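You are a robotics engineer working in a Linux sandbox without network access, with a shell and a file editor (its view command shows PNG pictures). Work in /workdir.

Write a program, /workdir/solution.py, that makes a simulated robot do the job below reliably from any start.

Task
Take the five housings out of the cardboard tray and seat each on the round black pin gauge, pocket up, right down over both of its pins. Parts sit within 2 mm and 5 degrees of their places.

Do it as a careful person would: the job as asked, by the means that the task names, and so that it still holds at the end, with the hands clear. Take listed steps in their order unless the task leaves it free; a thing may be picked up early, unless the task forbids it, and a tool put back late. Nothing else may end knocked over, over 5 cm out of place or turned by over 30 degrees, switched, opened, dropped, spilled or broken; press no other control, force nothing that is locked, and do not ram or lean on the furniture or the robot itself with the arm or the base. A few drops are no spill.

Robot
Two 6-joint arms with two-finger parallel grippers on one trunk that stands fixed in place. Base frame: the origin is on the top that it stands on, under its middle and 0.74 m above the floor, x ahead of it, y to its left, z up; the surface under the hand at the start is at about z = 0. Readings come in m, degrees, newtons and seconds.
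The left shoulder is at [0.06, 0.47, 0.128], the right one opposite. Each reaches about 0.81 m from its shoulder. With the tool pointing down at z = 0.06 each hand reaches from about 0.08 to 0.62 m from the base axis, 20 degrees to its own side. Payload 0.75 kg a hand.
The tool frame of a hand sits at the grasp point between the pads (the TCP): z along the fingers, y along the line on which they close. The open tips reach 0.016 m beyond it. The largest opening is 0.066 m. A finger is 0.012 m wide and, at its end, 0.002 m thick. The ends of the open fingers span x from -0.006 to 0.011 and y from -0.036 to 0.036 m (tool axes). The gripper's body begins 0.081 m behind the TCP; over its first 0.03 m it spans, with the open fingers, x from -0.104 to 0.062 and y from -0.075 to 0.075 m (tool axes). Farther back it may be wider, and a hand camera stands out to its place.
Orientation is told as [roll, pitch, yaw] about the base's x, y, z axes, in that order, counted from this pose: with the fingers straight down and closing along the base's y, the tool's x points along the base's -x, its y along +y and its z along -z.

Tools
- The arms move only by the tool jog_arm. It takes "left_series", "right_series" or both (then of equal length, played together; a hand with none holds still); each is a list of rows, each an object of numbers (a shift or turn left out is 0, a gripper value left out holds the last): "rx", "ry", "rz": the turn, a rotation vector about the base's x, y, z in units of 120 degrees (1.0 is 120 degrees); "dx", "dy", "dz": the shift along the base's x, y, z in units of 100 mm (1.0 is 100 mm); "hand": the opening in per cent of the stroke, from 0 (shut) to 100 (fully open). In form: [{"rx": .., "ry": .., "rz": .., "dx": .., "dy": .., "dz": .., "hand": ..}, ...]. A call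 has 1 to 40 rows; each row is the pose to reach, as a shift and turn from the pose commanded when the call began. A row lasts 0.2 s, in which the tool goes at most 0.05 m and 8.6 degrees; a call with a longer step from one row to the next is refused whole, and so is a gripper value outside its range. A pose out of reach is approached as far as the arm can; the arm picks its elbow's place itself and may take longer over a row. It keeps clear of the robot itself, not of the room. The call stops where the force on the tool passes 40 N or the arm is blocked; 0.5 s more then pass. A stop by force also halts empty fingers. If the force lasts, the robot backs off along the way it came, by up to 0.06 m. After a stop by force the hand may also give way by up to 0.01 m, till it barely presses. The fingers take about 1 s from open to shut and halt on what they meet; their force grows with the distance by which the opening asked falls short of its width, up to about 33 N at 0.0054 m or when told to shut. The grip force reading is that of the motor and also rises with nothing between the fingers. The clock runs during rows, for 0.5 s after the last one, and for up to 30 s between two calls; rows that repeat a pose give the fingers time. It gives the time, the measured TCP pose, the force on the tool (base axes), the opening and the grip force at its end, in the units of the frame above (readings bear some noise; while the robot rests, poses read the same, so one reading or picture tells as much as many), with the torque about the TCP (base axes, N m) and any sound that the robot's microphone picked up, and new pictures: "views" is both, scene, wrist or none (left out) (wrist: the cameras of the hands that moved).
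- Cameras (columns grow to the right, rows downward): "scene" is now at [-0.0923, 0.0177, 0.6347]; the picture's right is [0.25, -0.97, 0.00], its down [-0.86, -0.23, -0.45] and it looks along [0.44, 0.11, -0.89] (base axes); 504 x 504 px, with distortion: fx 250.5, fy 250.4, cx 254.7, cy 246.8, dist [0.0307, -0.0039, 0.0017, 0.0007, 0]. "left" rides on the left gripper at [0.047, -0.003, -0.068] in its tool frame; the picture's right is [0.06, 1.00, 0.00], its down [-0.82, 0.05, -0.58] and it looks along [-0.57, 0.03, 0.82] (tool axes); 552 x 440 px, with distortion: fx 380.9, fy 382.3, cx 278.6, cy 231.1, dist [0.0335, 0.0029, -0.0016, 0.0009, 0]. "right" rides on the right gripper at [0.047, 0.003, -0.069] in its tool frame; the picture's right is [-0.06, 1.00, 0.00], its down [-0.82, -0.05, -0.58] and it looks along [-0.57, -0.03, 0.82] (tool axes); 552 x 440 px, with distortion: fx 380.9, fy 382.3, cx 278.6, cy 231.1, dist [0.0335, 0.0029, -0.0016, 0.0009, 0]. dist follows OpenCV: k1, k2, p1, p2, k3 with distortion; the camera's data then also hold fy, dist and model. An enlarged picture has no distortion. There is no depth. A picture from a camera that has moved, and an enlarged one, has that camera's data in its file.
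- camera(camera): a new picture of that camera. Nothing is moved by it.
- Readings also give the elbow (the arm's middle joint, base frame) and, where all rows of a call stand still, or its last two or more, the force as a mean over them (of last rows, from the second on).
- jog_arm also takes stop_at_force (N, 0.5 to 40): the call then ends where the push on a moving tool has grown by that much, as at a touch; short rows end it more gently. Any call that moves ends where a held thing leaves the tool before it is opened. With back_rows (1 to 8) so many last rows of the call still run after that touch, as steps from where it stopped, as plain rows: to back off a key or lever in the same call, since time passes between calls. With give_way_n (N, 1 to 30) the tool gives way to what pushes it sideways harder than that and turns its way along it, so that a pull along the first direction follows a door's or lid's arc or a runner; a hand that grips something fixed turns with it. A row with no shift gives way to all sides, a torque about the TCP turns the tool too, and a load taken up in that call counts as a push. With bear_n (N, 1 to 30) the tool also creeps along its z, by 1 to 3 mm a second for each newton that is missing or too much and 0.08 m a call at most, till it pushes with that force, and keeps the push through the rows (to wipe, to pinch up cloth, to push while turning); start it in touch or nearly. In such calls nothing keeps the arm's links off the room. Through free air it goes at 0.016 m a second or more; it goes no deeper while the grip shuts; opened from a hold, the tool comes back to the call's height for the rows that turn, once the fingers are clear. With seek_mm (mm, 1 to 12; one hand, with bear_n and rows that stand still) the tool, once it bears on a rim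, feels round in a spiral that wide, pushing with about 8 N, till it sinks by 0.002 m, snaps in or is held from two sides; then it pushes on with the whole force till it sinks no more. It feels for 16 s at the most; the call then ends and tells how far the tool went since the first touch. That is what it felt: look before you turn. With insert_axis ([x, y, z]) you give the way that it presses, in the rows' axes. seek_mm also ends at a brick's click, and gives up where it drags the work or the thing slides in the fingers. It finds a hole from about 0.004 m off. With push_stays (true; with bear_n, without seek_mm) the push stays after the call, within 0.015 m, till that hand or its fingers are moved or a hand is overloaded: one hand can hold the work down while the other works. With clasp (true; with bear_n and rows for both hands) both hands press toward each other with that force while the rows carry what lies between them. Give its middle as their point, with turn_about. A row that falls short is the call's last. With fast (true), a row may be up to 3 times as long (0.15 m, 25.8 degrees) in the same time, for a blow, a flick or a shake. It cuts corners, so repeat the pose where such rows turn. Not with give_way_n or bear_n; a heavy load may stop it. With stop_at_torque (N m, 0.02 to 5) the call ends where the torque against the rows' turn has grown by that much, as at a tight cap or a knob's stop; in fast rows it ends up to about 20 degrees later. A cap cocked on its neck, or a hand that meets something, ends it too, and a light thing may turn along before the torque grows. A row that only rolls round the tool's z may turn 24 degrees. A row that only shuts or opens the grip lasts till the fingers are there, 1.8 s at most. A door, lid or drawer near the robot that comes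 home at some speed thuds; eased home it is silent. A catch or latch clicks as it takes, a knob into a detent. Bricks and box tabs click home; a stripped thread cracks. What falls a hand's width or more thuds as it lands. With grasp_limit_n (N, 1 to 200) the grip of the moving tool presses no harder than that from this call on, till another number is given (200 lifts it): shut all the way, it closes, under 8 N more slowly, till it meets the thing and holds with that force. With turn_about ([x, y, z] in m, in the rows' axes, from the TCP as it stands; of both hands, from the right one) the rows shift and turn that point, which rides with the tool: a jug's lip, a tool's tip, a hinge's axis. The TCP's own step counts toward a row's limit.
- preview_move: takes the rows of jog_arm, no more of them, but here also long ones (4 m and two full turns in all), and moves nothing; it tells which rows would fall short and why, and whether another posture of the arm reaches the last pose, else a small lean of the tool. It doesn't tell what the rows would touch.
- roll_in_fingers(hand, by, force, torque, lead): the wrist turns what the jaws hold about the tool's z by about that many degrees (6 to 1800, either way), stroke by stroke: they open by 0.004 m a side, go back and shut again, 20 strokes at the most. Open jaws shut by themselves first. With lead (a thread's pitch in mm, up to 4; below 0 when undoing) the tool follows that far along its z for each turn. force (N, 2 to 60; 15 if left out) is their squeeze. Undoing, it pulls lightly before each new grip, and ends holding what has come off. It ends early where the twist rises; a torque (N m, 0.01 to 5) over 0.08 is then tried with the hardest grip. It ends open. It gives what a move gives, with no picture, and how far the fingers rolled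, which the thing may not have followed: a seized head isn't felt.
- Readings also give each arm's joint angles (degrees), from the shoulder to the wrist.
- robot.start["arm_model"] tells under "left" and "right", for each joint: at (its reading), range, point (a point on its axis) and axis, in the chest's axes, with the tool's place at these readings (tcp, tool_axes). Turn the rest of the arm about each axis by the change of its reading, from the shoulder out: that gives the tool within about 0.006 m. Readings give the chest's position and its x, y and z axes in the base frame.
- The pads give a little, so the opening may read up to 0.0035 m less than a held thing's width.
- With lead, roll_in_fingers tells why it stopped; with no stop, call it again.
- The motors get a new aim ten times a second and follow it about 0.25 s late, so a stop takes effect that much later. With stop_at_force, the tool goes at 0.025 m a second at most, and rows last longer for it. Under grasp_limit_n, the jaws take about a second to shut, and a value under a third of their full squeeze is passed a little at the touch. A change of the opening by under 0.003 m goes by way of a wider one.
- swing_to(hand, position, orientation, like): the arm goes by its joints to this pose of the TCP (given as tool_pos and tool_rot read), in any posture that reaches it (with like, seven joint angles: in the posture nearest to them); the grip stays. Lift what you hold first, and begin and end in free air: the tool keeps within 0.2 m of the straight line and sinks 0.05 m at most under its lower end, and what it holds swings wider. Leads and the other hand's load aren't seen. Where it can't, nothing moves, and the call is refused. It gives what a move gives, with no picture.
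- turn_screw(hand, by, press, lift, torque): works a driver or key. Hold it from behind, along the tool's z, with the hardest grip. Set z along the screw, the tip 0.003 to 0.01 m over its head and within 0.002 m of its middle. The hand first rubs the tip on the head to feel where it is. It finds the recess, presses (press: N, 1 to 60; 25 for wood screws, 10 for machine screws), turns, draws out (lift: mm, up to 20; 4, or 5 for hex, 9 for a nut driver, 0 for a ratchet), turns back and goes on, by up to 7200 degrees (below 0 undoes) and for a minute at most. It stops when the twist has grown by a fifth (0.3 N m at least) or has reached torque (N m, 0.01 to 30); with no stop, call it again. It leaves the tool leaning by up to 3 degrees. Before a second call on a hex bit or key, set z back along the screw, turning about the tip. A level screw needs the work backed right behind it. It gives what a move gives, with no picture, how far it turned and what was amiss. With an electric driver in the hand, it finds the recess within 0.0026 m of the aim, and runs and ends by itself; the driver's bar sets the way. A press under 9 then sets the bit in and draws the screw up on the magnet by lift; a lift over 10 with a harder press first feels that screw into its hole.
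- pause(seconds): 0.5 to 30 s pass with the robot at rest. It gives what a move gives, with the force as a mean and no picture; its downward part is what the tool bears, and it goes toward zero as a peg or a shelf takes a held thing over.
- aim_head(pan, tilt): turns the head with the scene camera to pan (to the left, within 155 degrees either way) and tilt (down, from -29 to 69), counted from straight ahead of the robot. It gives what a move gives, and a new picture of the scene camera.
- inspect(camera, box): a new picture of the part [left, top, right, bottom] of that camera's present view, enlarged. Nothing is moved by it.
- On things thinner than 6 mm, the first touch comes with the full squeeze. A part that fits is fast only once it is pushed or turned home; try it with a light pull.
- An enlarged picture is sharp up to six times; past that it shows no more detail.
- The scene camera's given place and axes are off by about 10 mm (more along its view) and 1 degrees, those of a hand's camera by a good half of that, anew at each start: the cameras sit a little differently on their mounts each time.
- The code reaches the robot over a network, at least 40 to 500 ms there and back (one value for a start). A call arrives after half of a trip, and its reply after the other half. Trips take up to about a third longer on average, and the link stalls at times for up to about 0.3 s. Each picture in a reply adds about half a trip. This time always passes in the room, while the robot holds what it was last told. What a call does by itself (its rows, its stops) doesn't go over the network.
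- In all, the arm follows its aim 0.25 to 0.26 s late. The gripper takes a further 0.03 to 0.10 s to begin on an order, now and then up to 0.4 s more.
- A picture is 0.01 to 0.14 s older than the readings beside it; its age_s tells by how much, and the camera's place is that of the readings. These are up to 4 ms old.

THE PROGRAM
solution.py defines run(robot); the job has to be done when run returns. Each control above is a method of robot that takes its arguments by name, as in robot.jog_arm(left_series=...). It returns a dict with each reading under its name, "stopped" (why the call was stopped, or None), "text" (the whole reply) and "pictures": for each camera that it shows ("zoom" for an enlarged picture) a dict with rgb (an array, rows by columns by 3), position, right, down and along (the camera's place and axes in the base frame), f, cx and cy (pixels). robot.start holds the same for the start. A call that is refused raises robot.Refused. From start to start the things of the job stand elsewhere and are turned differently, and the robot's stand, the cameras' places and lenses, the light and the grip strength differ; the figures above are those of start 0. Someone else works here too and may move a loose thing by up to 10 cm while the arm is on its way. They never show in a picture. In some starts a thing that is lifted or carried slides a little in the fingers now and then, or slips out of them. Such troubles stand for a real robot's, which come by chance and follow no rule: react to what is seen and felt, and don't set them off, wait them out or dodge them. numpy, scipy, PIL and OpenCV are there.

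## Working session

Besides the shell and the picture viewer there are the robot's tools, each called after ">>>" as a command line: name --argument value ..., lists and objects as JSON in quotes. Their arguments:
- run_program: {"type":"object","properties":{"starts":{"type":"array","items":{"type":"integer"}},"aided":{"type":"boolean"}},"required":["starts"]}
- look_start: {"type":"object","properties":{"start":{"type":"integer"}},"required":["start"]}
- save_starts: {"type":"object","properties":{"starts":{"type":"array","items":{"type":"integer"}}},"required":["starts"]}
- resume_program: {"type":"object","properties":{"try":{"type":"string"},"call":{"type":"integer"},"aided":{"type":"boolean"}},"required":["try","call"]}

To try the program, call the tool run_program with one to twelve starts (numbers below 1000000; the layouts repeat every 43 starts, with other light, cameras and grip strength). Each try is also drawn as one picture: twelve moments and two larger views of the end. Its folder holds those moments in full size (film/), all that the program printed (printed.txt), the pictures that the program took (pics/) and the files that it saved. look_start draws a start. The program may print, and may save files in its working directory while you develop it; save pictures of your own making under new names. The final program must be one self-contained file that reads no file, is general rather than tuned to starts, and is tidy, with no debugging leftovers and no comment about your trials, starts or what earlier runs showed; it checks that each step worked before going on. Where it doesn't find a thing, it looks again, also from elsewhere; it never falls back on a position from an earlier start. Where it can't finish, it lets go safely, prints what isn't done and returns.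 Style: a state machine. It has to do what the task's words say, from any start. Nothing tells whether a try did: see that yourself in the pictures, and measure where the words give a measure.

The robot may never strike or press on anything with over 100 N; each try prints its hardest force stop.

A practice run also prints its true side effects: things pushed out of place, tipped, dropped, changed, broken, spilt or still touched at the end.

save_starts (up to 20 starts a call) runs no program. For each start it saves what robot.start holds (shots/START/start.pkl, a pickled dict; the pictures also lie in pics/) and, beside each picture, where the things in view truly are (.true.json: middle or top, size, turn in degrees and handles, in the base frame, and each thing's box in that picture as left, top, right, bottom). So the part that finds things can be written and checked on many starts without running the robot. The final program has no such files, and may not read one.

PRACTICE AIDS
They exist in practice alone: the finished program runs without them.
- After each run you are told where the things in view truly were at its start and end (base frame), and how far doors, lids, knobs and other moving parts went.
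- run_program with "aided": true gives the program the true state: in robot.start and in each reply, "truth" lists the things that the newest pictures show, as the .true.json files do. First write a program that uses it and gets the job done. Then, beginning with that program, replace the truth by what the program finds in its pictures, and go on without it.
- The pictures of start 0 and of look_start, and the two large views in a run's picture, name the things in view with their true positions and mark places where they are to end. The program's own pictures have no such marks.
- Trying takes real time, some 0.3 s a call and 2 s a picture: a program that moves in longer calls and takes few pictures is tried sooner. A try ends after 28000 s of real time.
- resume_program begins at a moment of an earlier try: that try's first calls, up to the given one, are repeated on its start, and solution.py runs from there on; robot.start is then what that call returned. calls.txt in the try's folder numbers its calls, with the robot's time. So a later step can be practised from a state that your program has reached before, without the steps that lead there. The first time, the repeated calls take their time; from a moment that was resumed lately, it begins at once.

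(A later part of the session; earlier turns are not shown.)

```bash
cd /workdir && cat src/a_geometry.py src/b_vision.py
```

```text
"""Seat five housings on the pin gauge.

The head camera surveys the bench. A housing that the gauge's arm cannot take across its
diameter is first carried, pinched by its rim, to a free spot. Every grip and every seating
is guided by the hand camera, which measures the parts against models of their edges.
All lengths are in metres and all poses are 4 x 4 matrices.
"""
from dataclasses import dataclass

import cv2
import numpy as np
from scipy import ndimage
from scipy.spatial.transform import Rotation

COUNT = 5
DEG = np.pi / 180

# Housing. Origin: on the bore's axis at the underside; x points to the ear.
BODY_RADIUS, POCKET_RADIUS, STEP_RADIUS = 0.0253, 0.02345, 0.0212
HOUSING_HEIGHT, STEP_HEIGHT = 0.017, 0.0093
EAR_OFFSET, EAR_RADIUS = 0.0338, 0.0071
NOTCH = (205, 266)
SCREW_HOLES = [(-0.01681, 0.00986, 0.0091), (-0.00653, -0.01819, 0.0091)]

# Gauge. Origin: the middle of the plate's top; x points to one of the stations.
PLATE_RADIUS, PLATE_HEIGHT = 0.1052, 0.0175
STATION_RADIUS, SCREW_RADIUS = 0.06765, 0.0934
BORE_PIN_HEIGHT, EAR_PIN_HEIGHT = 0.0119, 0.009

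# Tray. Origin: the middle of its underside; y runs along it.
TRAY_OUTER, TRAY_INNER = np.array([0.1013, 0.2297]), np.array([0.0994, 0.2174])
TRAY_HEIGHT, TRAY_FLOOR = 0.05, 0.003

# Gripper. The grip frame has the tool's axes and lies midway between the fingertips.
TIP_IN_TOOL = np.array([0.0036, 0.0, 0.016])
STROKE = 0.066
POINTING_DOWN = np.diag([-1.0, 1.0, -1.0, 1.0])


# ---------------------------------------------------------------- poses

def frame(position=(0, 0, 0), turn=(0, 0, 0)):
    """The pose with this position and rotation vector."""
    pose = np.eye(4)
    pose[:3, :3] = cv2.Rodrigues(np.asarray(turn, float))[0]
    pose[:3, 3] = position
    return pose


def level_frame(position, yaw):
    return frame(position, (0, 0, yaw))


def frame_from_axes(axes, position):
    left, _, right = np.linalg.svd(np.asarray(axes, float).T)
    pose = frame(position)
    pose[:3, :3] = left @ right
    return pose


def inverse(pose):
    return np.linalg.inv(pose)


def place(pose, points):
    return np.asarray(points, float) @ pose[:3, :3].T + pose[:3, 3]


def turn_of(pose):
    return Rotation.from_matrix(pose[:3, :3]).as_rotvec()


def yaw_of(pose):
    return np.arctan2(pose[1, 0] - pose[0, 1], pose[0, 0] + pose[1, 1])


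def tilt_of(pose):
    return np.arccos(np.clip(pose[2, 2], -1, 1))


def difference(goal, pose):
    """Shift and rotation vector, in the outer axes, that take pose to goal."""
    return np.r_[goal[:3, 3] - pose[:3, 3], turn_of(goal @ inverse(pose))]


def moved(pose, shift=(0, 0, 0), turn=(0, 0, 0)):
    """The pose shifted, and turned about its own origin, in the outer axes."""
    result = frame(turn=turn) @ pose
    result[:3, 3] = pose[:3, 3] + shift
    return result


def raised(pose, height):
    return moved(pose, (0, 0, height))


def wrap(angle):
    return (angle + np.pi) % (2 * np.pi) - np.pi


def spacing(first, second):
    """Horizontal distance between two poses."""
    return np.linalg.norm(first[:2, 3] - second[:2, 3])


def station(number):
    """A seated housing's pose in the gauge's frame."""
    return level_frame((0, 0, 0), number * 2 * np.pi / COUNT) @ level_frame((STATION_RADIUS, 0, 0), np.pi)


def grid(*axes):
    return np.stack(np.meshgrid(*axes, indexing="ij"), -1).reshape(-1, len(axes))


# ---------------------------------------------------------------- pictures

def sample(image, pixels):
    """Bilinear samples of an image; zero outside it."""
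    flat = np.clip(np.asarray(pixels, np.float32).reshape(-1, 2), -1e4, 1e4)
    count = len(flat)
    padded = np.pad(flat, ((0, -count % 1024), (0, 0))).reshape(-1, 1024, 2)
    values = cv2.remap(image, padded, None, cv2.INTER_LINEAR, borderMode=cv2.BORDER_CONSTANT)
    return values.reshape(-1, *image.shape[2:])[:count].reshape(np.shape(pixels)[:-1] + image.shape[2:])


def direction_field(image, blur, faint=0.02):
    """Edge directions as doubled-angle vectors, near unit length on any distinct edge."""
    smooth = np.log(cv2.GaussianBlur(image.astype(np.float32), (0, 0), blur) + 15)
    slope = cv2.Sobel(smooth, cv2.CV_32F, 1, 0) / 8 + 1j * cv2.Sobel(smooth, cv2.CV_32F, 0, 1) / 8
    doubled = (slope ** 2).sum(2)
    doubled /= np.abs(doubled) + faint ** 2
    return np.dstack([doubled.real, doubled.imag]).astype(np.float32)


def doubled_angles(normals):
    return np.c_[normals[:, 0] ** 2 - normals[:, 1] ** 2, 2 * normals[:, 0] * normals[:, 1]]


def camera_pose(picture):
    return frame_from_axes([picture["right"], picture["down"], picture["along"]], picture["position"])


def peaks(score, reach, least):
    """Indices of the local maxima of an array, best first."""
    found = np.argwhere((score == ndimage.maximum_filter(score, reach)) & (score > least))
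    return found[np.argsort(-score[tuple(found.T)])]


class View:
    """A picture together with the believed pose of its camera."""

    def __init__(self, picture, pose):
        self.rgb = picture["rgb"]
        self.pose = pose
        self.focal = np.array([picture["f"], picture.get("fy", picture["f"])], float)
        self.centre = np.array([picture["cx"], picture["cy"]], float)
        self.distortion = np.array(picture.get("dist", np.zeros(5)), float)
        self.size = np.array(self.rgb.shape[1::-1])
        self.smooth = cv2.GaussianBlur(self.rgb.astype(np.float32), (0, 0), 0.7)
        self.clear = np.zeros(self.rgb.shape[:2], np.float32)
        self.clear[3:-3, 3:-3] = 1
        self.field = direction_field(self.rgb, 1.0, min(0.03, 0.01 + 0.0002 * np.median(self.rgb)))

    @property
    def eye(self):
        return self.pose[:3, 3]

    def project(self, points):
        local = (np.asarray(points, float) - self.eye) @ self.pose[:3, :3]
        x, y = np.moveaxis(np.clip(local[..., :2] / np.maximum(local[..., 2:], 1e-3), -2, 2), -1, 0)
        k1, k2, p1, p2, k3 = self.distortion
        r = x * x + y * y
        gain = 1 + r * (k1 + r * (k2 + r * k3))
        bent = [x * gain + 2 * p1 * x * y + p2 * (r + 2 * x * x), y * gain + p1 * (r + 2 * y * y) + 2 * p2 * x * y]
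        return np.stack(bent, -1) * self.focal + self.centre

    def pixels_per_metre(self, point):
        return self.focal[0] / max((point - self.eye) @ self.pose[:3, 2], 0.02)

    def sees(self, points):
        return sample(self.clear, self.project(points)) > 0.99

    def hide(self, points, margin=3):
        """Leave out the part of the picture that the hull of these points covers."""
        points = np.linspace(points[:, None], points[None], 40).reshape(-1, 3)
        local = place(inverse(self.pose), points)
        ahead = np.abs(local[:, :2]).max(1) < 1.5 * local[:, 2]
        if ahead.any():
            hull = cv2.convexHull(np.round(self.project(points[ahead])).astype(np.int32))
            cv2.fillConvexPoly(self.clear, hull, 0)
            cv2.polylines(self.clear, [hull], True, 0, 2 * margin)

    def plan(self, low, high, height, step):
        """The level plane at this height seen from above: places, colours and what is in view."""
        xs, ys = (np.arange(a, b, step) for a, b in zip(low, high))
        points = grid(xs, ys, [height]).reshape(len(xs), len(ys), 3)
        shrink = self.pixels_per_metre(points[len(xs) // 2, len(ys) // 2]) * step
        image = cv2.GaussianBlur(self.rgb.astype(np.float32), (0, 0), max(0.3, 0.4 * shrink))
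        pixels = self.project(points)
        return points, sample(image, pixels), sample(self.clear, pixels) > 0.99


# ---------------------------------------------------------------- edge models

class Outline:
    """Points on a thing's edges, with tangents, and the names of the parts they lie on.

    sense is +1 where the picture is darker to the tangent's right, -1 where it is brighter,
    and 0 where it may be either.
    """

    def __init__(self, pieces, facing=None):
        self.points = np.vstack([piece[1] for piece in pieces])
        self.tangents = np.vstack([piece[2] for piece in pieces])
        self.parts = np.concatenate([[piece[0]] * len(piece[1]) for piece in pieces])
        self.sense = np.concatenate([[piece[3]] * len(piece[1]) for piece in pieces])
        self.facing = facing

    def on(self, *parts):
        return np.isin(self.parts, parts)

    def project(self, view, pose):
        """Pixels, unit normals and visibility of the points."""
        pixels = view.project(place(pose, self.points))
        along = view.project(place(pose, self.points + 1e-4 * self.tangents)) - pixels
        along /= np.linalg.norm(along, axis=1, keepdims=True) + 1e-12
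        shown = sample(view.clear, pixels) > 0.99
        if self.facing:
            shown &= self.facing(self, place(inverse(pose), view.eye))
        return pixels, np.c_[-along[:, 1], along[:, 0]], shown

    def agreement(self, view, pose):
        """How well the picture's edges run along each point (-1 to 1), and which points show."""
        pixels, normals, shown = self.project(view, pose)
        return (sample(view.field, pixels) * doubled_angles(normals)).sum(1), shown

    def quality(self, view, pose, parts=None, least_share=0.3):
        """Mean agreement, lessened where less than this share of the points shows."""
        values, shown = self.agreement(view, pose)
        chosen = self.on(*parts) if parts else np.ones(len(shown), bool)
        return values[shown & chosen].sum() / max((shown & chosen).sum(), least_share * chosen.sum())

    def slide(self, view, pose, reach, parts=None):
        """The pose, shifted in its own plane by up to reach, at which the edges agree best."""
        pixels, normals, _ = self.project(view, pose)
        chosen = self.on(*parts) if parts else np.ones(len(pixels), bool)
        if self.facing:
            chosen &= self.facing(self, place(inverse(pose), view.eye))
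        step = max(reach / 20, 1.2 / view.pixels_per_metre(pose[:3, 3]))
        steps = np.arange(-(reach // step), reach // step + 1) * step
        shifts = grid(steps, steps, [0])
        moves = view.project(place(pose, shifts)) - view.project(pose[:3, 3])
        field = sample(view.field * view.clear[..., None], pixels[chosen] + moves[:, None])
        return pose @ frame(shifts[(field * doubled_angles(normals[chosen])).sum((1, 2)).argmax()])

    def nearest_edges(self, view, pose, reach):
        """For each point, the best edge within reach along its normal."""
        pixels, normals, shown = self.project(view, pose)
        offsets = np.arange(-np.ceil(reach) - 1, np.ceil(reach) + 1.1, 0.5)
        profile = sample(view.smooth, pixels[:, None] + normals[:, None] * offsets[:, None])
        slope = (profile[:, :-2] - profile[:, 2:]) / (profile.mean((1, 2), keepdims=True) + 20)
        strength = np.linalg.norm(slope, axis=2)
        peak = (strength[:, 1:-1] > strength[:, :-2]) & (strength[:, 1:-1] >= strength[:, 2:])
        peak &= slope[:, 1:-1].sum(2) * self.sense[:, None] >= 0
        merit = peak * np.sqrt(strength[:, 1:-1]) * np.exp(-(offsets[2:-2] / reach) ** 2)
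        rows, best = np.arange(len(pixels)), merit.argmax(1)
        before, top, after = (strength[rows, best + k] for k in range(3))
        offset = offsets[best + 2] + 0.25 * np.clip((before - after) / np.minimum(before - 2 * top + after, -1e-9), -1, 1)
        weight = shown * peak[rows, best] * np.clip((top - 0.02) / 0.06, 0, 1)
        return pixels + normals * offset[:, None], normals, weight

    def fit(self, view, pose, reaches, slack, parts=None):
        """Refine a pose. slack: how far it may shift and turn, in its own axes."""
        start, change = pose, np.zeros(6)
        stiffness = 1 / np.asarray(slack, float)
        nudges = np.eye(6) * 1e-5

        def pixels(values):
            return view.project(place(start @ frame(values[:3], values[3:]), self.points))

        for reach in reaches:
            edges, normals, weight = self.nearest_edges(view, pose, reach)
            if parts:
                weight = weight * self.on(*parts)
            here = pixels(change)
            slopes = np.stack([((pixels(change + nudge) - here) * normals).sum(1) for nudge in nudges], 1) * 1e5
            gaps, step = ((edges - here) * normals).sum(1), np.zeros(6)
            for scale in reach * np.array([0.6, 0.4, 0.25, 0.2, 0.2]):
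                trust = weight / (1 + ((gaps - slopes @ step) / scale) ** 2) / max(1.0, reach / 2) ** 2
                normal = slopes.T @ (slopes * trust[:, None]) + np.diag(stiffness ** 2)
                step = np.linalg.solve(normal, slopes.T @ (gaps * trust) - stiffness ** 2 * change)
            change = change + step
            pose = start @ frame(change[:3], change[3:])
        return pose


def arc(part, centre, radius, count, gaps=(), sense=0):
    degrees = (np.arange(count) + 0.5) * 360 / count
    for low, high in gaps:
        degrees = degrees[(degrees - low) % 360 > high - low]
    cos, sin, zero = np.cos(degrees * DEG), np.sin(degrees * DEG), 0 * degrees
    return part, np.asarray(centre) + radius * np.c_[cos, sin, zero], np.c_[-sin, cos, zero], sense


def line(part, start, end, count, sense=0):
    start, end = np.array(start), np.array(end)
    tangent = (end - start) / np.linalg.norm(end - start)
    return part, np.linspace(start, end, count), np.tile(tangent, (count, 1)), sense


def outward_facing(outline, eye):
    """Cosine between the line of sight and each point's level outward normal."""
    sight = eye - outline.points
    outward = np.cross(outline.tangents, (0, 0, 1))
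    return (sight * outward).sum(1) / np.linalg.norm(sight, axis=1)


def housing_facing(outline, eye):
    points, sight = outline.points, eye - outline.points

    def radius_at(height):
        crossing = points + sight * ((height - points[:, 2]) / sight[:, 2])[:, None]
        return np.hypot(crossing[:, 0], crossing[:, 1])

    shown = ~outline.on("step", "floor", "boss", "hole") | (radius_at(HOUSING_HEIGHT) < POCKET_RADIUS - 0.0008)
    return shown & ~(outline.on("floor") & (radius_at(0.0082) < 0.0085))


def gauge_facing(outline, eye):
    facing = outward_facing(outline, eye)
    return np.select([outline.on("shoulder"), outline.on("foot"), outline.on("edge")],
                     [facing > 0.1, facing > 0.1, facing < -0.05], True)


def tray_facing(outline, eye):
    return ~outline.on("foot") | (outward_facing(outline, eye) > 0.1)


def housing_outline():
    top, ear = (0, 0, HOUSING_HEIGHT), (EAR_OFFSET, 0, HOUSING_HEIGHT + 0.0001)
    return Outline([
        arc("rim", top, BODY_RADIUS, 110, [NOTCH, (-16, 16)]),
        arc("pocket", top, POCKET_RADIUS, 100, [NOTCH]),
        arc("step", (0, 0, STEP_HEIGHT), STEP_RADIUS, 50, [(139, 160), (240, 261)]),
        arc("floor", (0, 0, 0.00278), 0.01257, 40),
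        arc("boss", (0, 0, 0.00822), 0.00778, 36),
        arc("boss", (0, 0, 0.00822), 0.00517, 36),
        arc("ear", ear, EAR_RADIUS, 40, [(130, 230)]),
        arc("ear", ear, 0.00431, 30),
        *(arc("hole", hole, 0.00123, 12, sense=-1) for hole in SCREW_HOLES),
    ], housing_facing)


def gauge_marks():
    """Middles of the bright spots: bore pin tops, ear pin tops and screw heads."""
    rings = [(STATION_RADIUS, BORE_PIN_HEIGHT, 0), (STATION_RADIUS - EAR_OFFSET, EAR_PIN_HEIGHT, 0), (SCREW_RADIUS, 0.001, 0.5)]
    return np.array([[place(level_frame((0, 0, 0), (k + phase) * 2 * np.pi / COUNT), (radius, 0, height))
                      for k in range(COUNT)] for radius, height, phase in rings])


def gauge_outline():
    pieces = [arc("edge", (0, 0, -0.0006), PLATE_RADIUS, 120), arc("foot", (0, 0, -PLATE_HEIGHT), PLATE_RADIUS, 120)]
    for bore_pin, ear_pin, screw in zip(*GAUGE_MARKS):
        pieces += [arc("pin", bore_pin, 0.0029, 16, sense=1), arc("pin", ear_pin, 0.0023, 14, sense=1),
                   arc("screw", screw, 0.00405, 28, sense=1)]
    return Outline(pieces, gauge_facing)


def tray_outline():
    corners = TRAY_OUTER * [(1, -1), (1, 1), (-1, 1), (-1, -1)]
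    pieces = []
    for start, end, top in zip(corners, np.roll(corners, -1, 0), (0.0495, 0.0455) * 2):
        start, end = start + 0.04 * (end - start), end + 0.04 * (start - end)
        count = int(np.linalg.norm(end - start) / 0.008)
        pieces += [line("rim", (*start, top), (*end, top), count), line("foot", (*start, 0), (*end, 0), count)]
    return Outline(pieces, tray_facing)


def finger_outline(opening):
    """The fingers' silhouette as the hand camera sees it, in the grip frame."""
    inner = opening / 2 - 0.00013
    top, top_way = np.array([0.005, inner + 0.00135, 0]), np.array([0.199, 0.434, -1])
    low, low_way = np.array([-0.00494, inner, 0]), np.array([-0.358, 0.097, -1])
    sides = [(top + 0.024 * top_way, top + 0.003 * top_way, 16), ((0.003, inner, 0), (-0.003, inner, 0), 10),
             (low + 0.003 * low_way, low + 0.04 * low_way, 18)]
    return Outline([line("finger", np.multiply(start, (1, side, 1)), np.multiply(end, (1, side, 1)), count, -side)
                    for side in (-1, 1) for start, end, count in sides])


def finger_corners(opening, side, length=0.06):
    """Corners of one finger's wedge in the grip frame."""
    inner = opening / 2
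    tip = grid([-0.005, 0.005], [inner, inner + 0.002], [0])
    root = grid([-0.005 - 0.36 * length, 0.005 + 0.22 * length], [inner + 0.09 * length, inner + 0.002 + 0.42 * length], [-length])
    return np.vstack([tip, root]) * (1, side, 1)


GAUGE_MARKS = gauge_marks()
HOUSING, GAUGE, TRAY = housing_outline(), gauge_outline(), tray_outline()
ROUND_PARTS = ("rim", "pocket", "step", "floor", "boss")
BODY_HULL = np.vstack([arc("", (0, 0, z), BODY_RADIUS, 24)[1] for z in (0, HOUSING_HEIGHT)])
EAR_HULL = np.vstack([arc("", (x, 0, z), EAR_RADIUS, 12)[1] for z in (0, HOUSING_HEIGHT) for x in (0.024, EAR_OFFSET)])

# How far a fit may move a thing: shifts, then turns, in the thing's own axes.
FREE = (0.02, 0.02, 0.02, 0.1, 0.1, 0.1)
LYING_FLAT = (0.02, 0.02, 0.0005, 0.003, 0.003, 0.1)


def hide_housing(view, pose):
    view.hide(place(pose, BODY_HULL))
    view.hide(place(pose, EAR_HULL))


# ---------------------------------------------------------------- finding things

def find_fingers(view, grip, opening):
    """The grip frame's pose, searched near where it is expected, and the fit's quality."""
    outline = finger_outline(opening)
    _, normals, _ = outline.project(view, grip)
    across = 3 * normals * outline.sense[:, None]
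    brightness = np.log(view.smooth.max(2) + 10)
    shift = np.zeros(3)
    for span, step in ((0.021, 0.0015), (0.0015, 0.0005)):
        steps = np.arange(-span, span + step / 2, step)
        shifts = shift + grid(steps, steps, steps)
        pixels = view.project(place(grip, outline.points + shifts[:, None]))
        contrast = sample(brightness, pixels - across) - sample(brightness, pixels + across)
        shift = shifts[np.clip(contrast, -0.5, 0.5).mean(1).argmax()]
    pose = outline.fit(view, grip @ frame(shift), (4, 3, 2, 2), (0.01, 0.01, 0.01, 0.004, 0.004, 0.004))
    return pose, outline.quality(view, pose)


def ring_scores(field, radii):
    """At each pixel, how well circles of these radii about it follow the picture's edges."""
    half = int(max(radii)) + 3
    down, right = np.mgrid[-half:half + 1, -half:half + 1]
    weight = sum(np.exp(-((np.hypot(down, right) - radius) / 0.8) ** 2) for radius in radii)
    doubled = np.exp(2j * np.arctan2(down, right)) * weight / weight.sum()
    return sum(cv2.filter2D(field[..., k], -1, kernel.astype(np.float32), borderType=cv2.BORDER_CONSTANT)
               for k, kernel in enumerate((doubled.real, doubled.imag)))


def find_rims(view, low, high, floor, scales, step, least):
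    """Level poses, best first, at which a housing's rim may lie."""
    points, image, seen = view.plan(low, high, floor + HOUSING_HEIGHT, step)
    field = direction_field(image, 0.8, 0.03) * ndimage.binary_erosion(seen, iterations=2)[..., None]
    scores = np.stack([ring_scores(field, np.array([BODY_RADIUS, POCKET_RADIUS]) * scale / step) for scale in scales])
    reach = int(0.006 / step) | 1
    return [frame(view.eye + (points[row, column] - view.eye) / scales[k] - (0, 0, HOUSING_HEIGHT))
            for k, row, column in peaks(scores, (3, reach, reach), least)]


@dataclass
class Sighting:
    pose: np.ndarray
    quality: float


def fit_housing(view, pose, slack, reach, parts=None):
    first = max(2.0, 0.001 * view.pixels_per_metre(pose[:3, 3]))
    return HOUSING.fit(view, HOUSING.slide(view, pose, reach, parts), np.geomspace(first, 1.5, 6), slack, parts)


def measure_housing(view, pose, slack=FREE, reach=0.003):
    """Fit a housing whose pose is about known."""
    pose = fit_housing(view, pose, slack, reach)
    doubt = min(heading_score(view, pose), 0)
    return Sighting(pose, HOUSING.quality(view, pose, least_share=0.5) + doubt)


def heading_score(view, pose):
    """How much the ear and the screw holes speak for this heading, or against it; 0 if hidden."""
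    values, shown = HOUSING.agreement(view, pose)
    marks = HOUSING.on("ear", "hole")
    return (values[shown & marks] - 0.3).sum() / marks.sum()


def identify_housing(view, pose, slack):
    """Fit a housing at a rim's place, with the way that its ear points still unknown."""
    pose = fit_housing(view, pose, slack, 0.008, ROUND_PARTS)
    turned = [pose @ level_frame((0, 0, 0), yaw) for yaw in np.arange(0, 360, 3) * DEG]
    scores = np.array([heading_score(view, option) for option in turned])
    best = scores.argmax()
    other = np.where(np.abs(wrap((np.arange(len(scores)) - best) * 3 * DEG)) > 20 * DEG, scores, -1).argmax()
    fits = [measure_housing(view, turned[k], slack, 0.001) for k in (best, other)]
    return max(fits, key=lambda seen: heading_score(view, seen.pose))


def find_housings(view, low, high, floor, scales, slack, tries=14):
    """The housings in a region of the picture, best first."""
    found = []
    for rim in find_rims(view, low, high, floor, scales, 0.001, 0.2)[:tries]:
        if not any(seen.quality > 0.65 and spacing(seen.pose, rim) < 0.035 for seen in found):
            found.append(identify_housing(view, rim, slack))
    return distinct(found)


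def distinct(sightings, least=0.45):
    kept = []
    for seen in sorted(sightings, key=lambda seen: -seen.quality):
        if seen.quality > least and all(spacing(seen.pose, other.pose) > 0.035 for other in kept):
            kept.append(seen)
    return kept


def find_discs(view, low, high):
    """Places, best first, of dark discs of the gauge's size."""
    step = 0.003
    points, image, seen = view.plan(low, high, PLATE_HEIGHT, step)
    field = direction_field(image, 1.0, 0.04) * seen[..., None]
    rings = np.max([ring_scores(field, [PLATE_RADIUS * scale / step]) for scale in (0.95, 0.975, 1, 1.025, 1.05)], 0)
    brightness = np.log(image.mean(2) + 10)
    dark = cv2.blur(brightness, (45, 45)) < np.median(brightness[seen])
    return [points[row, column] for row, column in peaks(rings * dark, 31, 0.3)]


def spot_image(view, point):
    """Small spots that are brighter than their surroundings, as the pin tops and screws are."""
    size = int(0.012 * view.pixels_per_metre(point)) | 1
    brightness = np.log(view.smooth.min(2) + 15)
    kernel = cv2.getStructuringElement(cv2.MORPH_ELLIPSE, (size, size))
    return np.clip(cv2.morphologyEx(brightness, cv2.MORPH_TOPHAT, kernel) - 0.15, 0, 0.4) * view.clear


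def find_gauge(view, pose, shift, turn):
    """The gauge, searched by its pins and screws within this shift and turn of a pose."""
    marks = GAUGE_MARKS.reshape(-1, 3)
    spots = spot_image(view, pose[:3, 3])
    scale = view.pixels_per_metre(pose[:3, 3])
    sight = pose[:3, 3] - view.eye
    sight /= np.linalg.norm(sight)
    step = 0.003
    blurred = np.sqrt(cv2.GaussianBlur(spots, (0, 0), 0.8 * step * scale))
    steps = np.arange(-shift, shift + step / 2, step)
    shifts = grid(steps, steps, [0])
    depth = np.linalg.norm(pose[:3, 3] - view.eye)
    options = []
    for yaw, stretch in grid(np.arange(-turn, turn + DEG, 2 * DEG), np.arange(-0.12, 0.121, 0.03)):
        turned = moved(pose, sight * depth * stretch, (0, 0, yaw))
        scores = sample(blurred, view.project(place(turned, marks) + shifts[:, None])).sum(1)
        options.append((scores.max(), moved(turned, shifts[scores.argmax()])))
    options.sort(key=lambda option: -option[0])
    return max((measure_gauge(view, option, 0.004) for _, option in options[:4]), key=lambda seen: seen.quality)


def measure_gauge(view, pose, reach=0.002, slack=FREE):
    """Fit the gauge whose pose is about known."""
    first = max(2.0, reach * view.pixels_per_metre(pose[:3, 3]))
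    pose = GAUGE.fit(view, pose, np.geomspace(first, 1.5, 7), slack)
    return Sighting(pose, GAUGE.quality(view, pose, ["pin", "screw"]))


def find_tray(view, low, high):
    """The tray, found by its brown inside."""
    points, image, seen = view.plan(low, high, TRAY_HEIGHT, 0.003)
    warmth = np.log(image[..., 0] + 10) - np.log(image[..., 2] + 10)
    warmth = cv2.GaussianBlur(warmth, (0, 0), 1.0) * seen
    usual, warmest = np.percentile(warmth[seen], [60, 98.5])
    labels, count = ndimage.label(ndimage.binary_opening(warmth > usual + 0.6 * (warmest - usual)))
    if not count:
        return None
    inside = points[labels == np.bincount(labels[labels > 0]).argmax()][:, :2]
    centre, sides, degrees = cv2.minAreaRect(inside.astype(np.float32))
    rough = level_frame((*centre, 0), (degrees + 90 * (sides[0] > sides[1])) * DEG)
    options = [rough @ frame((x, y, 0)) for x, y in grid(np.arange(-0.012, 0.013, 0.004), np.arange(-0.036, 0.037, 0.004))]
    options.sort(key=lambda option: -TRAY.quality(view, option))
    fits = [TRAY.fit(view, option, (3, 2, 2, 1.5), LYING_FLAT) for option in options[:3]]
    return max((Sighting(pose, TRAY.quality(view, pose)) for pose in fits), key=lambda seen: seen.quality)
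```

```bash
cd /workdir && cat src/c_arm.py src/d_bench.py
```

```text
# ---------------------------------------------------------------- arms

class Trouble(Exception):
    """A step did not work."""


JOINTS = [0, 1, 3, 4, 5, 6]
TOOL_IN_GRIP = frame(-TIP_IN_TOOL)


class Chain:
    """An arm's kinematics, from its joint angles to the grip frame."""

    def __init__(self, start, side):
        model = start["arm_model"][side]
        chest = frame_from_axes(start["chest axes"], start["chest position"])
        self.home = np.radians(model["at"])[JOINTS]
        self.pivots = place(chest, model["point"])[JOINTS]
        self.axes = np.array(model["axis"])[JOINTS] @ chest[:3, :3].T
        self.axes /= np.linalg.norm(self.axes, axis=1, keepdims=True)
        self.home_pose = chest @ frame_from_axes(model["tool_axes"], model["tcp"]) @ frame(TIP_IN_TOOL)
        self.shoulder = self.pivots[1]
        self.wrist = place(inverse(self.home_pose), self.pivots[4])
        self.length = sum(np.linalg.norm(self.pivots[a] - self.pivots[b]) for a, b in ((1, 2), (2, 4)))

    def forward(self, joints):
        """The grip's pose and its Jacobian."""
        pose, axes, pivots = np.eye(4), [], []
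        for axis, pivot, angle in zip(self.axes, self.pivots, joints - self.home):
            axes.append(pose[:3, :3] @ axis)
            pivots.append(place(pose, pivot))
            link = frame(turn=axis * angle)
            link[:3, 3] = pivot - link[:3, :3] @ pivot
            pose = pose @ link
        pose = pose @ self.home_pose
        return pose, np.hstack([np.cross(axes, pose[:3, 3] - pivots), axes]).T

    def pose(self, joints):
        return self.forward(joints)[0]

    def bearing(self, point):
        return np.arctan2(point[1] - self.shoulder[1], point[0] - self.shoulder[0])

    def twist(self, goal):
        """About how far the wrist is rolled at this pose."""
        return wrap(self.bearing(place(goal, self.wrist)) - yaw_of(goal @ POINTING_DOWN))

    def reserve(self, goal):
        """Length to spare before the arm is stretched, folded or twisted too far."""
        span = place(goal, self.wrist) - self.shoulder
        return min(self.length - 0.02 - np.linalg.norm(span), np.hypot(*span[:2]) - 0.11,
                   0.1 * (162 * DEG - abs(self.twist(goal))))

    def solve(self, goal, joints=None):
        """The joint angles, near the given ones or else with the elbow up, that reach the goal."""
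        if joints is None:
            sense = np.sign(self.axes[0, 2])
            joints = np.array([sense * self.bearing(place(goal, self.wrist)), 0.2, 1.4, 0, 1.55, sense * self.twist(goal)])
        for _ in range(40):
            pose, jacobian = self.forward(joints)
            error = difference(goal, pose)
            if np.abs(error).max() < 1e-6:
                return joints
            step = np.linalg.solve(jacobian.T @ jacobian + 1e-6 * np.eye(6), jacobian.T @ error)
            joints = joints + step * min(1.0, 0.4 / np.abs(step).max())
        raise Trouble("a pose is out of reach")


class Arm:
    """One arm with its gripper and hand camera.

    Friction leaves each joint behind its aim, so the aim leads by a learnt amount: a sag, plus
    a drag in the way of travel. The readings also differ from the true pose; that bias, in the
    joints and as a shift, is corrected whenever the hand camera sees a thing whose pose is known.
    """

    BIAS_SPREAD = np.r_[np.radians([1, 1, 1, 3, 3, 3]), 0.015, 0.015, 0.005]
    SCATTER = 0.09 * DEG
    WEIGHTS = np.array([1, 1, 0.5, 0.04, 0.04, 0.04])

    def __init__(self, robot, side):
        self.robot, self.side = robot, side
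        self.chain = Chain(robot.start, side)
        self.sag = np.radians([0, -1.0, -0.4, 0, 0.05, 0])
        self.drag = np.radians([0.15, 0.92, 0.42, 0.15, 0.2, 0.17])
        self.bias = np.zeros(9)
        self.aim = None
        self.read(robot.start)
        self.lens = inverse(self.pose) @ camera_pose(robot.start["pictures"][side])

    @property
    def pose(self):
        """Where the grip is believed to be."""
        return moved(self.chain.pose(self.joints + self.bias[:6]), self.bias[6:])

    def joints_for(self, goal, near=None):
        seed = None if near is None else near + self.bias[:6]
        return self.chain.solve(moved(goal, -self.bias[6:]), seed) - self.bias[:6]

    def read(self, reply):
        joints = np.radians(reply[f"{self.side}_joint angles"])[JOINTS]
        pose, jacobian = self.chain.forward(joints)
        tool = (pose @ TOOL_IN_GRIP)[:3, 3]
        slopes = jacobian[:3] + np.cross(jacobian[3:].T, tool - pose[:3, 3]).T
        gap = np.array(reply[f"{self.side}_tool_pos"]) - tool
        self.joints = joints + slopes.T @ np.linalg.solve(slopes @ slopes.T + 0.01 * np.eye(3), gap)
        self.opening = reply[f"{self.side}_gripper_width"]
        if reply["stopped"]:
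            self.aim = None
            raise Trouble(f"the {self.side} arm stopped: {reply['stopped']}")

    def swing(self, joints):
        """Go by the joints, after which the aim is known exactly."""
        tool = self.chain.pose(joints) @ TOOL_IN_GRIP
        angles = Rotation.from_matrix((tool @ POINTING_DOWN)[:3, :3]).as_euler("xyz", degrees=True)
        like = np.degrees(np.insert(joints, 2, 0))
        self.aim = None
        self.read(self.robot.swing_to(hand=self.side, position=tool[:3, 3].tolist(), orientation=angles.tolist(), like=like.tolist()))
        self.aim = joints

    def play(self, aims, **extras):
        """Send aims for the joints as rows."""
        for first in range(0, len(aims), 40):
            origin, rows = self.chain.pose(self.aim) @ TOOL_IN_GRIP, []
            for aim in aims[first:first + 40]:
                change = difference(self.chain.pose(aim) @ TOOL_IN_GRIP, origin) / np.repeat([0.1, 120 * DEG], 3)
                rows.append(dict(zip(("dx", "dy", "dz", "rx", "ry", "rz"), change.tolist()), **extras))
            reply = self.robot.jog_arm(**{f"{self.side}_series": rows})
            self.aim = aim
            self.read(reply)

    def follow(self, path, learn):
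        """Lead the joints along a path of readings, then leave them without a pull."""
        if self.aim is None:
            self.swing(self.joints + self.sag)
        path = np.vstack([self.joints, path])
        ways = np.clip(np.diff(path, axis=0) / (0.02 * DEG), -1, 1)
        aims = list(path + self.sag + np.vstack([ways[0], ways]) * self.drag)
        self.play(aims + [aims[-1]] * 3 + [path[-1] + self.sag])
        if learn:
            lag = np.clip(path[-1] - self.joints, -0.5 * DEG, 0.5 * DEG) * np.abs(ways[-1])
            self.sag += 0.2 * lag
            self.drag = np.maximum(self.drag + 0.15 * lag * ways[-1], 0.05 * DEG)

    def glide(self, goal, stride=0.02, learn=True):
        """Go in a straight line."""
        start, first, last = self.pose, self.joints, self.joints_for(goal)
        count = int(max(np.linalg.norm(goal[:3, 3] - start[:3, 3]) / stride, np.abs(last - first).max() / (5 * DEG))) + 1
        path = []
        for share in np.arange(1, count + 1) / count:
            joints = first + share * (last - first)
            pose = self.chain.pose(joints + self.bias[:6])
            pose[:3, 3] = start[:3, 3] + share * (goal[:3, 3] - start[:3, 3])
            path.append(self.joints_for(pose, joints))
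        self.follow(path, learn)

    def nudge(self, goal, learn=True):
        """A short, fine move. Each joint that moves adds its scatter, so only useful ones do."""
        slopes = self.chain.forward(self.joints + self.bias[:6])[1] * self.WEIGHTS[:, None]
        error = difference(goal, self.pose) * self.WEIGHTS
        options = []
        for used in grid(*[(0, 1)] * 6):
            step = np.linalg.pinv(slopes * used) @ error * used
            options.append((np.sum((slopes @ step - error) ** 2) + np.sum((slopes * used * self.SCATTER) ** 2), step))
        step = min(options, key=lambda option: option[0])[1]
        if step.any():
            count = int(np.linalg.norm(slopes @ step) / 0.003) + 1
            self.follow([self.joints + step * (k + 1) / count for k in range(count)], learn)
        return step.any()

    def settle(self, goal, tries=3):
        """Go to a nearby pose as exactly as the joints allow."""
        if np.abs(difference(goal, self.pose) * self.WEIGHTS).max() > 0.005:
            self.glide(goal, 0.008)
        for _ in range(tries):
            if not self.nudge(goal):
                break

    def set_opening(self, opening):
        if self.aim is None:
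            self.swing(self.joints + self.sag)
        self.play([self.aim] * 4, hand=float(np.clip(100 * opening / STROKE, 0, 100)))

    def look(self):
        """A picture of the hand camera, without the fingers."""
        picture = self.robot.camera(camera=self.side)["pictures"][self.side]
        view = View(picture, self.pose @ self.lens)
        for side in (-1, 1):
            view.hide(place(self.pose, finger_corners(self.opening, side)))
        return view

    def calibrate(self):
        """Learn how the camera sits, from the fingers in its picture."""
        picture = self.robot.camera(camera=self.side)["pictures"][self.side]
        grip, quality = find_fingers(View(picture, self.lens), np.eye(4), self.opening)
        if quality < 0.6:
            raise Trouble(f"the {self.side} camera does not show the fingers")
        self.lens = inverse(grip) @ self.lens

    def correct(self, seen, actual):
        """Take in that a thing just seen at one pose is actually at another."""
        goal = actual @ inverse(seen) @ self.pose
        for _ in range(4):
            jacobian = self.chain.forward(self.joints + self.bias[:6])[1]
            slopes = np.hstack([jacobian, np.eye(6, 3)]) * self.BIAS_SPREAD
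            self.bias += self.BIAS_SPREAD * (np.linalg.pinv(slopes) @ difference(goal, self.pose))
# ---------------------------------------------------------------- the bench

TABLE_LOW, TABLE_HIGH = np.array([-0.05, -0.65]), np.array([0.75, 0.7])


class Head:
    """The head camera. Its pose is corrected so that the gauge's plate lies level at its height."""

    def __init__(self, robot):
        self.robot = robot
        self.correction = np.eye(4)
        self.wide = None

    def view_of(self, picture):
        return View(picture, self.correction @ camera_pose(picture))

    def overview(self):
        self.wide = self.view_of(self.robot.camera(camera="scene")["pictures"]["scene"])
        return self.wide

    def enlarge(self, centre, half):
        """An enlarged picture of the square about a place on the bench."""
        pixels = self.wide.project(grid([-half, half], [-half, half], [0, 0.03]) + (centre[0], centre[1], 0))
        low = np.clip(pixels.min(0), 0, self.wide.size - 30)
        high = np.clip(pixels.max(0), low + 30, self.wide.size)
        box = [int(value) for value in (*low, *high)]
        return self.view_of(self.robot.inspect(camera="scene", box=box)["pictures"]["zoom"])

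    def level_by(self, gauge):
        """Correct the camera by a sighting of the gauge, and give the gauge's corrected pose."""
        change = levelling(gauge, self.wide.eye, PLATE_HEIGHT)
        self.correction = change @ self.correction
        self.wide.pose = change @ self.wide.pose
        return change @ gauge


def levelling(pose, pivot, height):
    """The turn about a pivot, and the lift, that make a pose level at this height."""
    axis = np.cross(pose[:3, 2], (0, 0, 1))
    turn = axis * tilt_of(pose) / max(np.linalg.norm(axis), 1e-9)
    change = frame(pivot, turn) @ frame(-pivot)
    return raised(change, height - (change @ pose)[2, 3])


def box_distance(points, half):
    """Signed level distance of points from a box about the origin."""
    beyond = np.abs(points[..., :2]) - half
    return np.linalg.norm(np.maximum(beyond, 0), axis=-1) + np.minimum(beyond.max(-1), 0)


class Bench:
    """What is known of the things on the bench."""

    MAP_STEP = 0.005

    def __init__(self, shoulders):
        self.gauge = self.tray = self.clutter = None
        self.loose = []
        self.placed = {}
        self.posts = [((0, 0), 0.03, 1.0), ((0, 0), 0.045, 0.03)]
        self.posts += [(shoulder[:2], radius, top) for shoulder in shoulders for radius, top in ((0.08, 0.2), (0.115, 0.04))]

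    def station(self, number):
        return self.gauge @ station(number)

    def free_stations(self):
        return [number for number in range(COUNT) if number not in self.placed]

    def housings(self):
        return self.loose + list(self.placed.values())

    def in_tray(self, point):
        return box_distance(place(inverse(self.tray), point), TRAY_OUTER) < 0

    def floor_at(self, point):
        return TRAY_FLOOR * self.in_tray(point)

    def hide_walls(self, view):
        """Leave out what the tray's walls may cover of a housing."""
        for axis, sign in grid([0, 1], [-1, 1]):
            spans = [(-half, half) for half in TRAY_OUTER]
            spans[axis] = (sign * TRAY_INNER[axis], sign * TRAY_OUTER[axis])
            view.hide(place(self.tray, grid(*spans, [TRAY_FLOOR + HOUSING_HEIGHT, TRAY_HEIGHT])), 2)

    def map_clutter(self, view):
        """Map the distance to whatever differs from the bench's colour and is not a known thing."""
        view.hide(place(self.tray, grid(*np.outer(TRAY_OUTER + 0.006, (-1, 1)), [0, TRAY_HEIGHT])), 2)
        view.hide(place(self.gauge, np.vstack([arc("", (0, 0, z), PLATE_RADIUS + 0.005, 24)[1] for z in (-PLATE_HEIGHT, 0.005)])), 2)
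        for pose in self.housings():
            hide_housing(view, pose)
        points, image, seen = view.plan(TABLE_LOW, TABLE_HIGH, 0, self.MAP_STEP)
        tint = np.diff(np.log(image + 5), axis=2)
        near = seen & (np.linalg.norm(points[..., :2] - self.gauge[:2, 3], axis=2) < PLATE_RADIUS + 0.06)
        usual = np.median(tint[near], 0)
        foreign = seen & (np.linalg.norm(tint - usual, axis=2) > 0.55 * np.linalg.norm(usual))
        foreign &= points[..., 0] > 0.06
        foreign = ndimage.binary_opening(foreign, iterations=2)
        self.clutter = (ndimage.distance_transform_edt(~foreign) - ndimage.distance_transform_edt(foreign)) * self.MAP_STEP

    def obstacles(self, points, centre, ignore):
        """Level distances of points from each thing, with its top, on centre's side of the tray's walls."""
        in_tray = place(inverse(self.tray), points)
        walls = -box_distance(in_tray, TRAY_INNER) if self.in_tray(centre) else box_distance(in_tray, TRAY_OUTER)
        posts = self.posts + [(self.gauge[:2, 3], PLATE_RADIUS, PLATE_HEIGHT)]
        for pose in self.housings():
            if pose is not ignore:
                top = pose[2, 3] + HOUSING_HEIGHT
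                posts += [(pose[:2, 3], BODY_RADIUS, top), (place(pose, (EAR_OFFSET, 0, 0))[:2], EAR_RADIUS, top)]
        distances = [np.linalg.norm(points[:, :2] - middle, axis=1) - radius for middle, radius, _ in posts]
        return np.array([walls] + distances), np.array([TRAY_HEIGHT] + [top for _, _, top in posts])

    def clearance(self, points, centre, ignore=None):
        """How far each point stays from all things as it comes down from above."""
        distances, tops = self.obstacles(points, centre, ignore)
        above = points[:, 2] - tops[:, None]
        gaps = np.where(above > 0, np.hypot(np.maximum(distances, 0), above), distances)
        cells = ((points[:, :2] - TABLE_LOW) / self.MAP_STEP).T
        clutter = ndimage.map_coordinates(self.clutter, cells, order=1, mode="nearest")
        return np.minimum(gaps.min(0), clutter + 0.2 * points[:, 2])

    def highest_between(self, start, end):
        """The top of what a carried housing passes on its way."""
        way = np.linspace(start[:3, 3], end[:3, 3], 60)
        in_tray = place(inverse(self.tray), way)
        over_wall = (box_distance(in_tray, TRAY_OUTER) < 0.07) & (box_distance(in_tray, TRAY_INNER) > -0.07)
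        return TRAY_HEIGHT if over_wall.any() else PLATE_HEIGHT + HOUSING_HEIGHT
```

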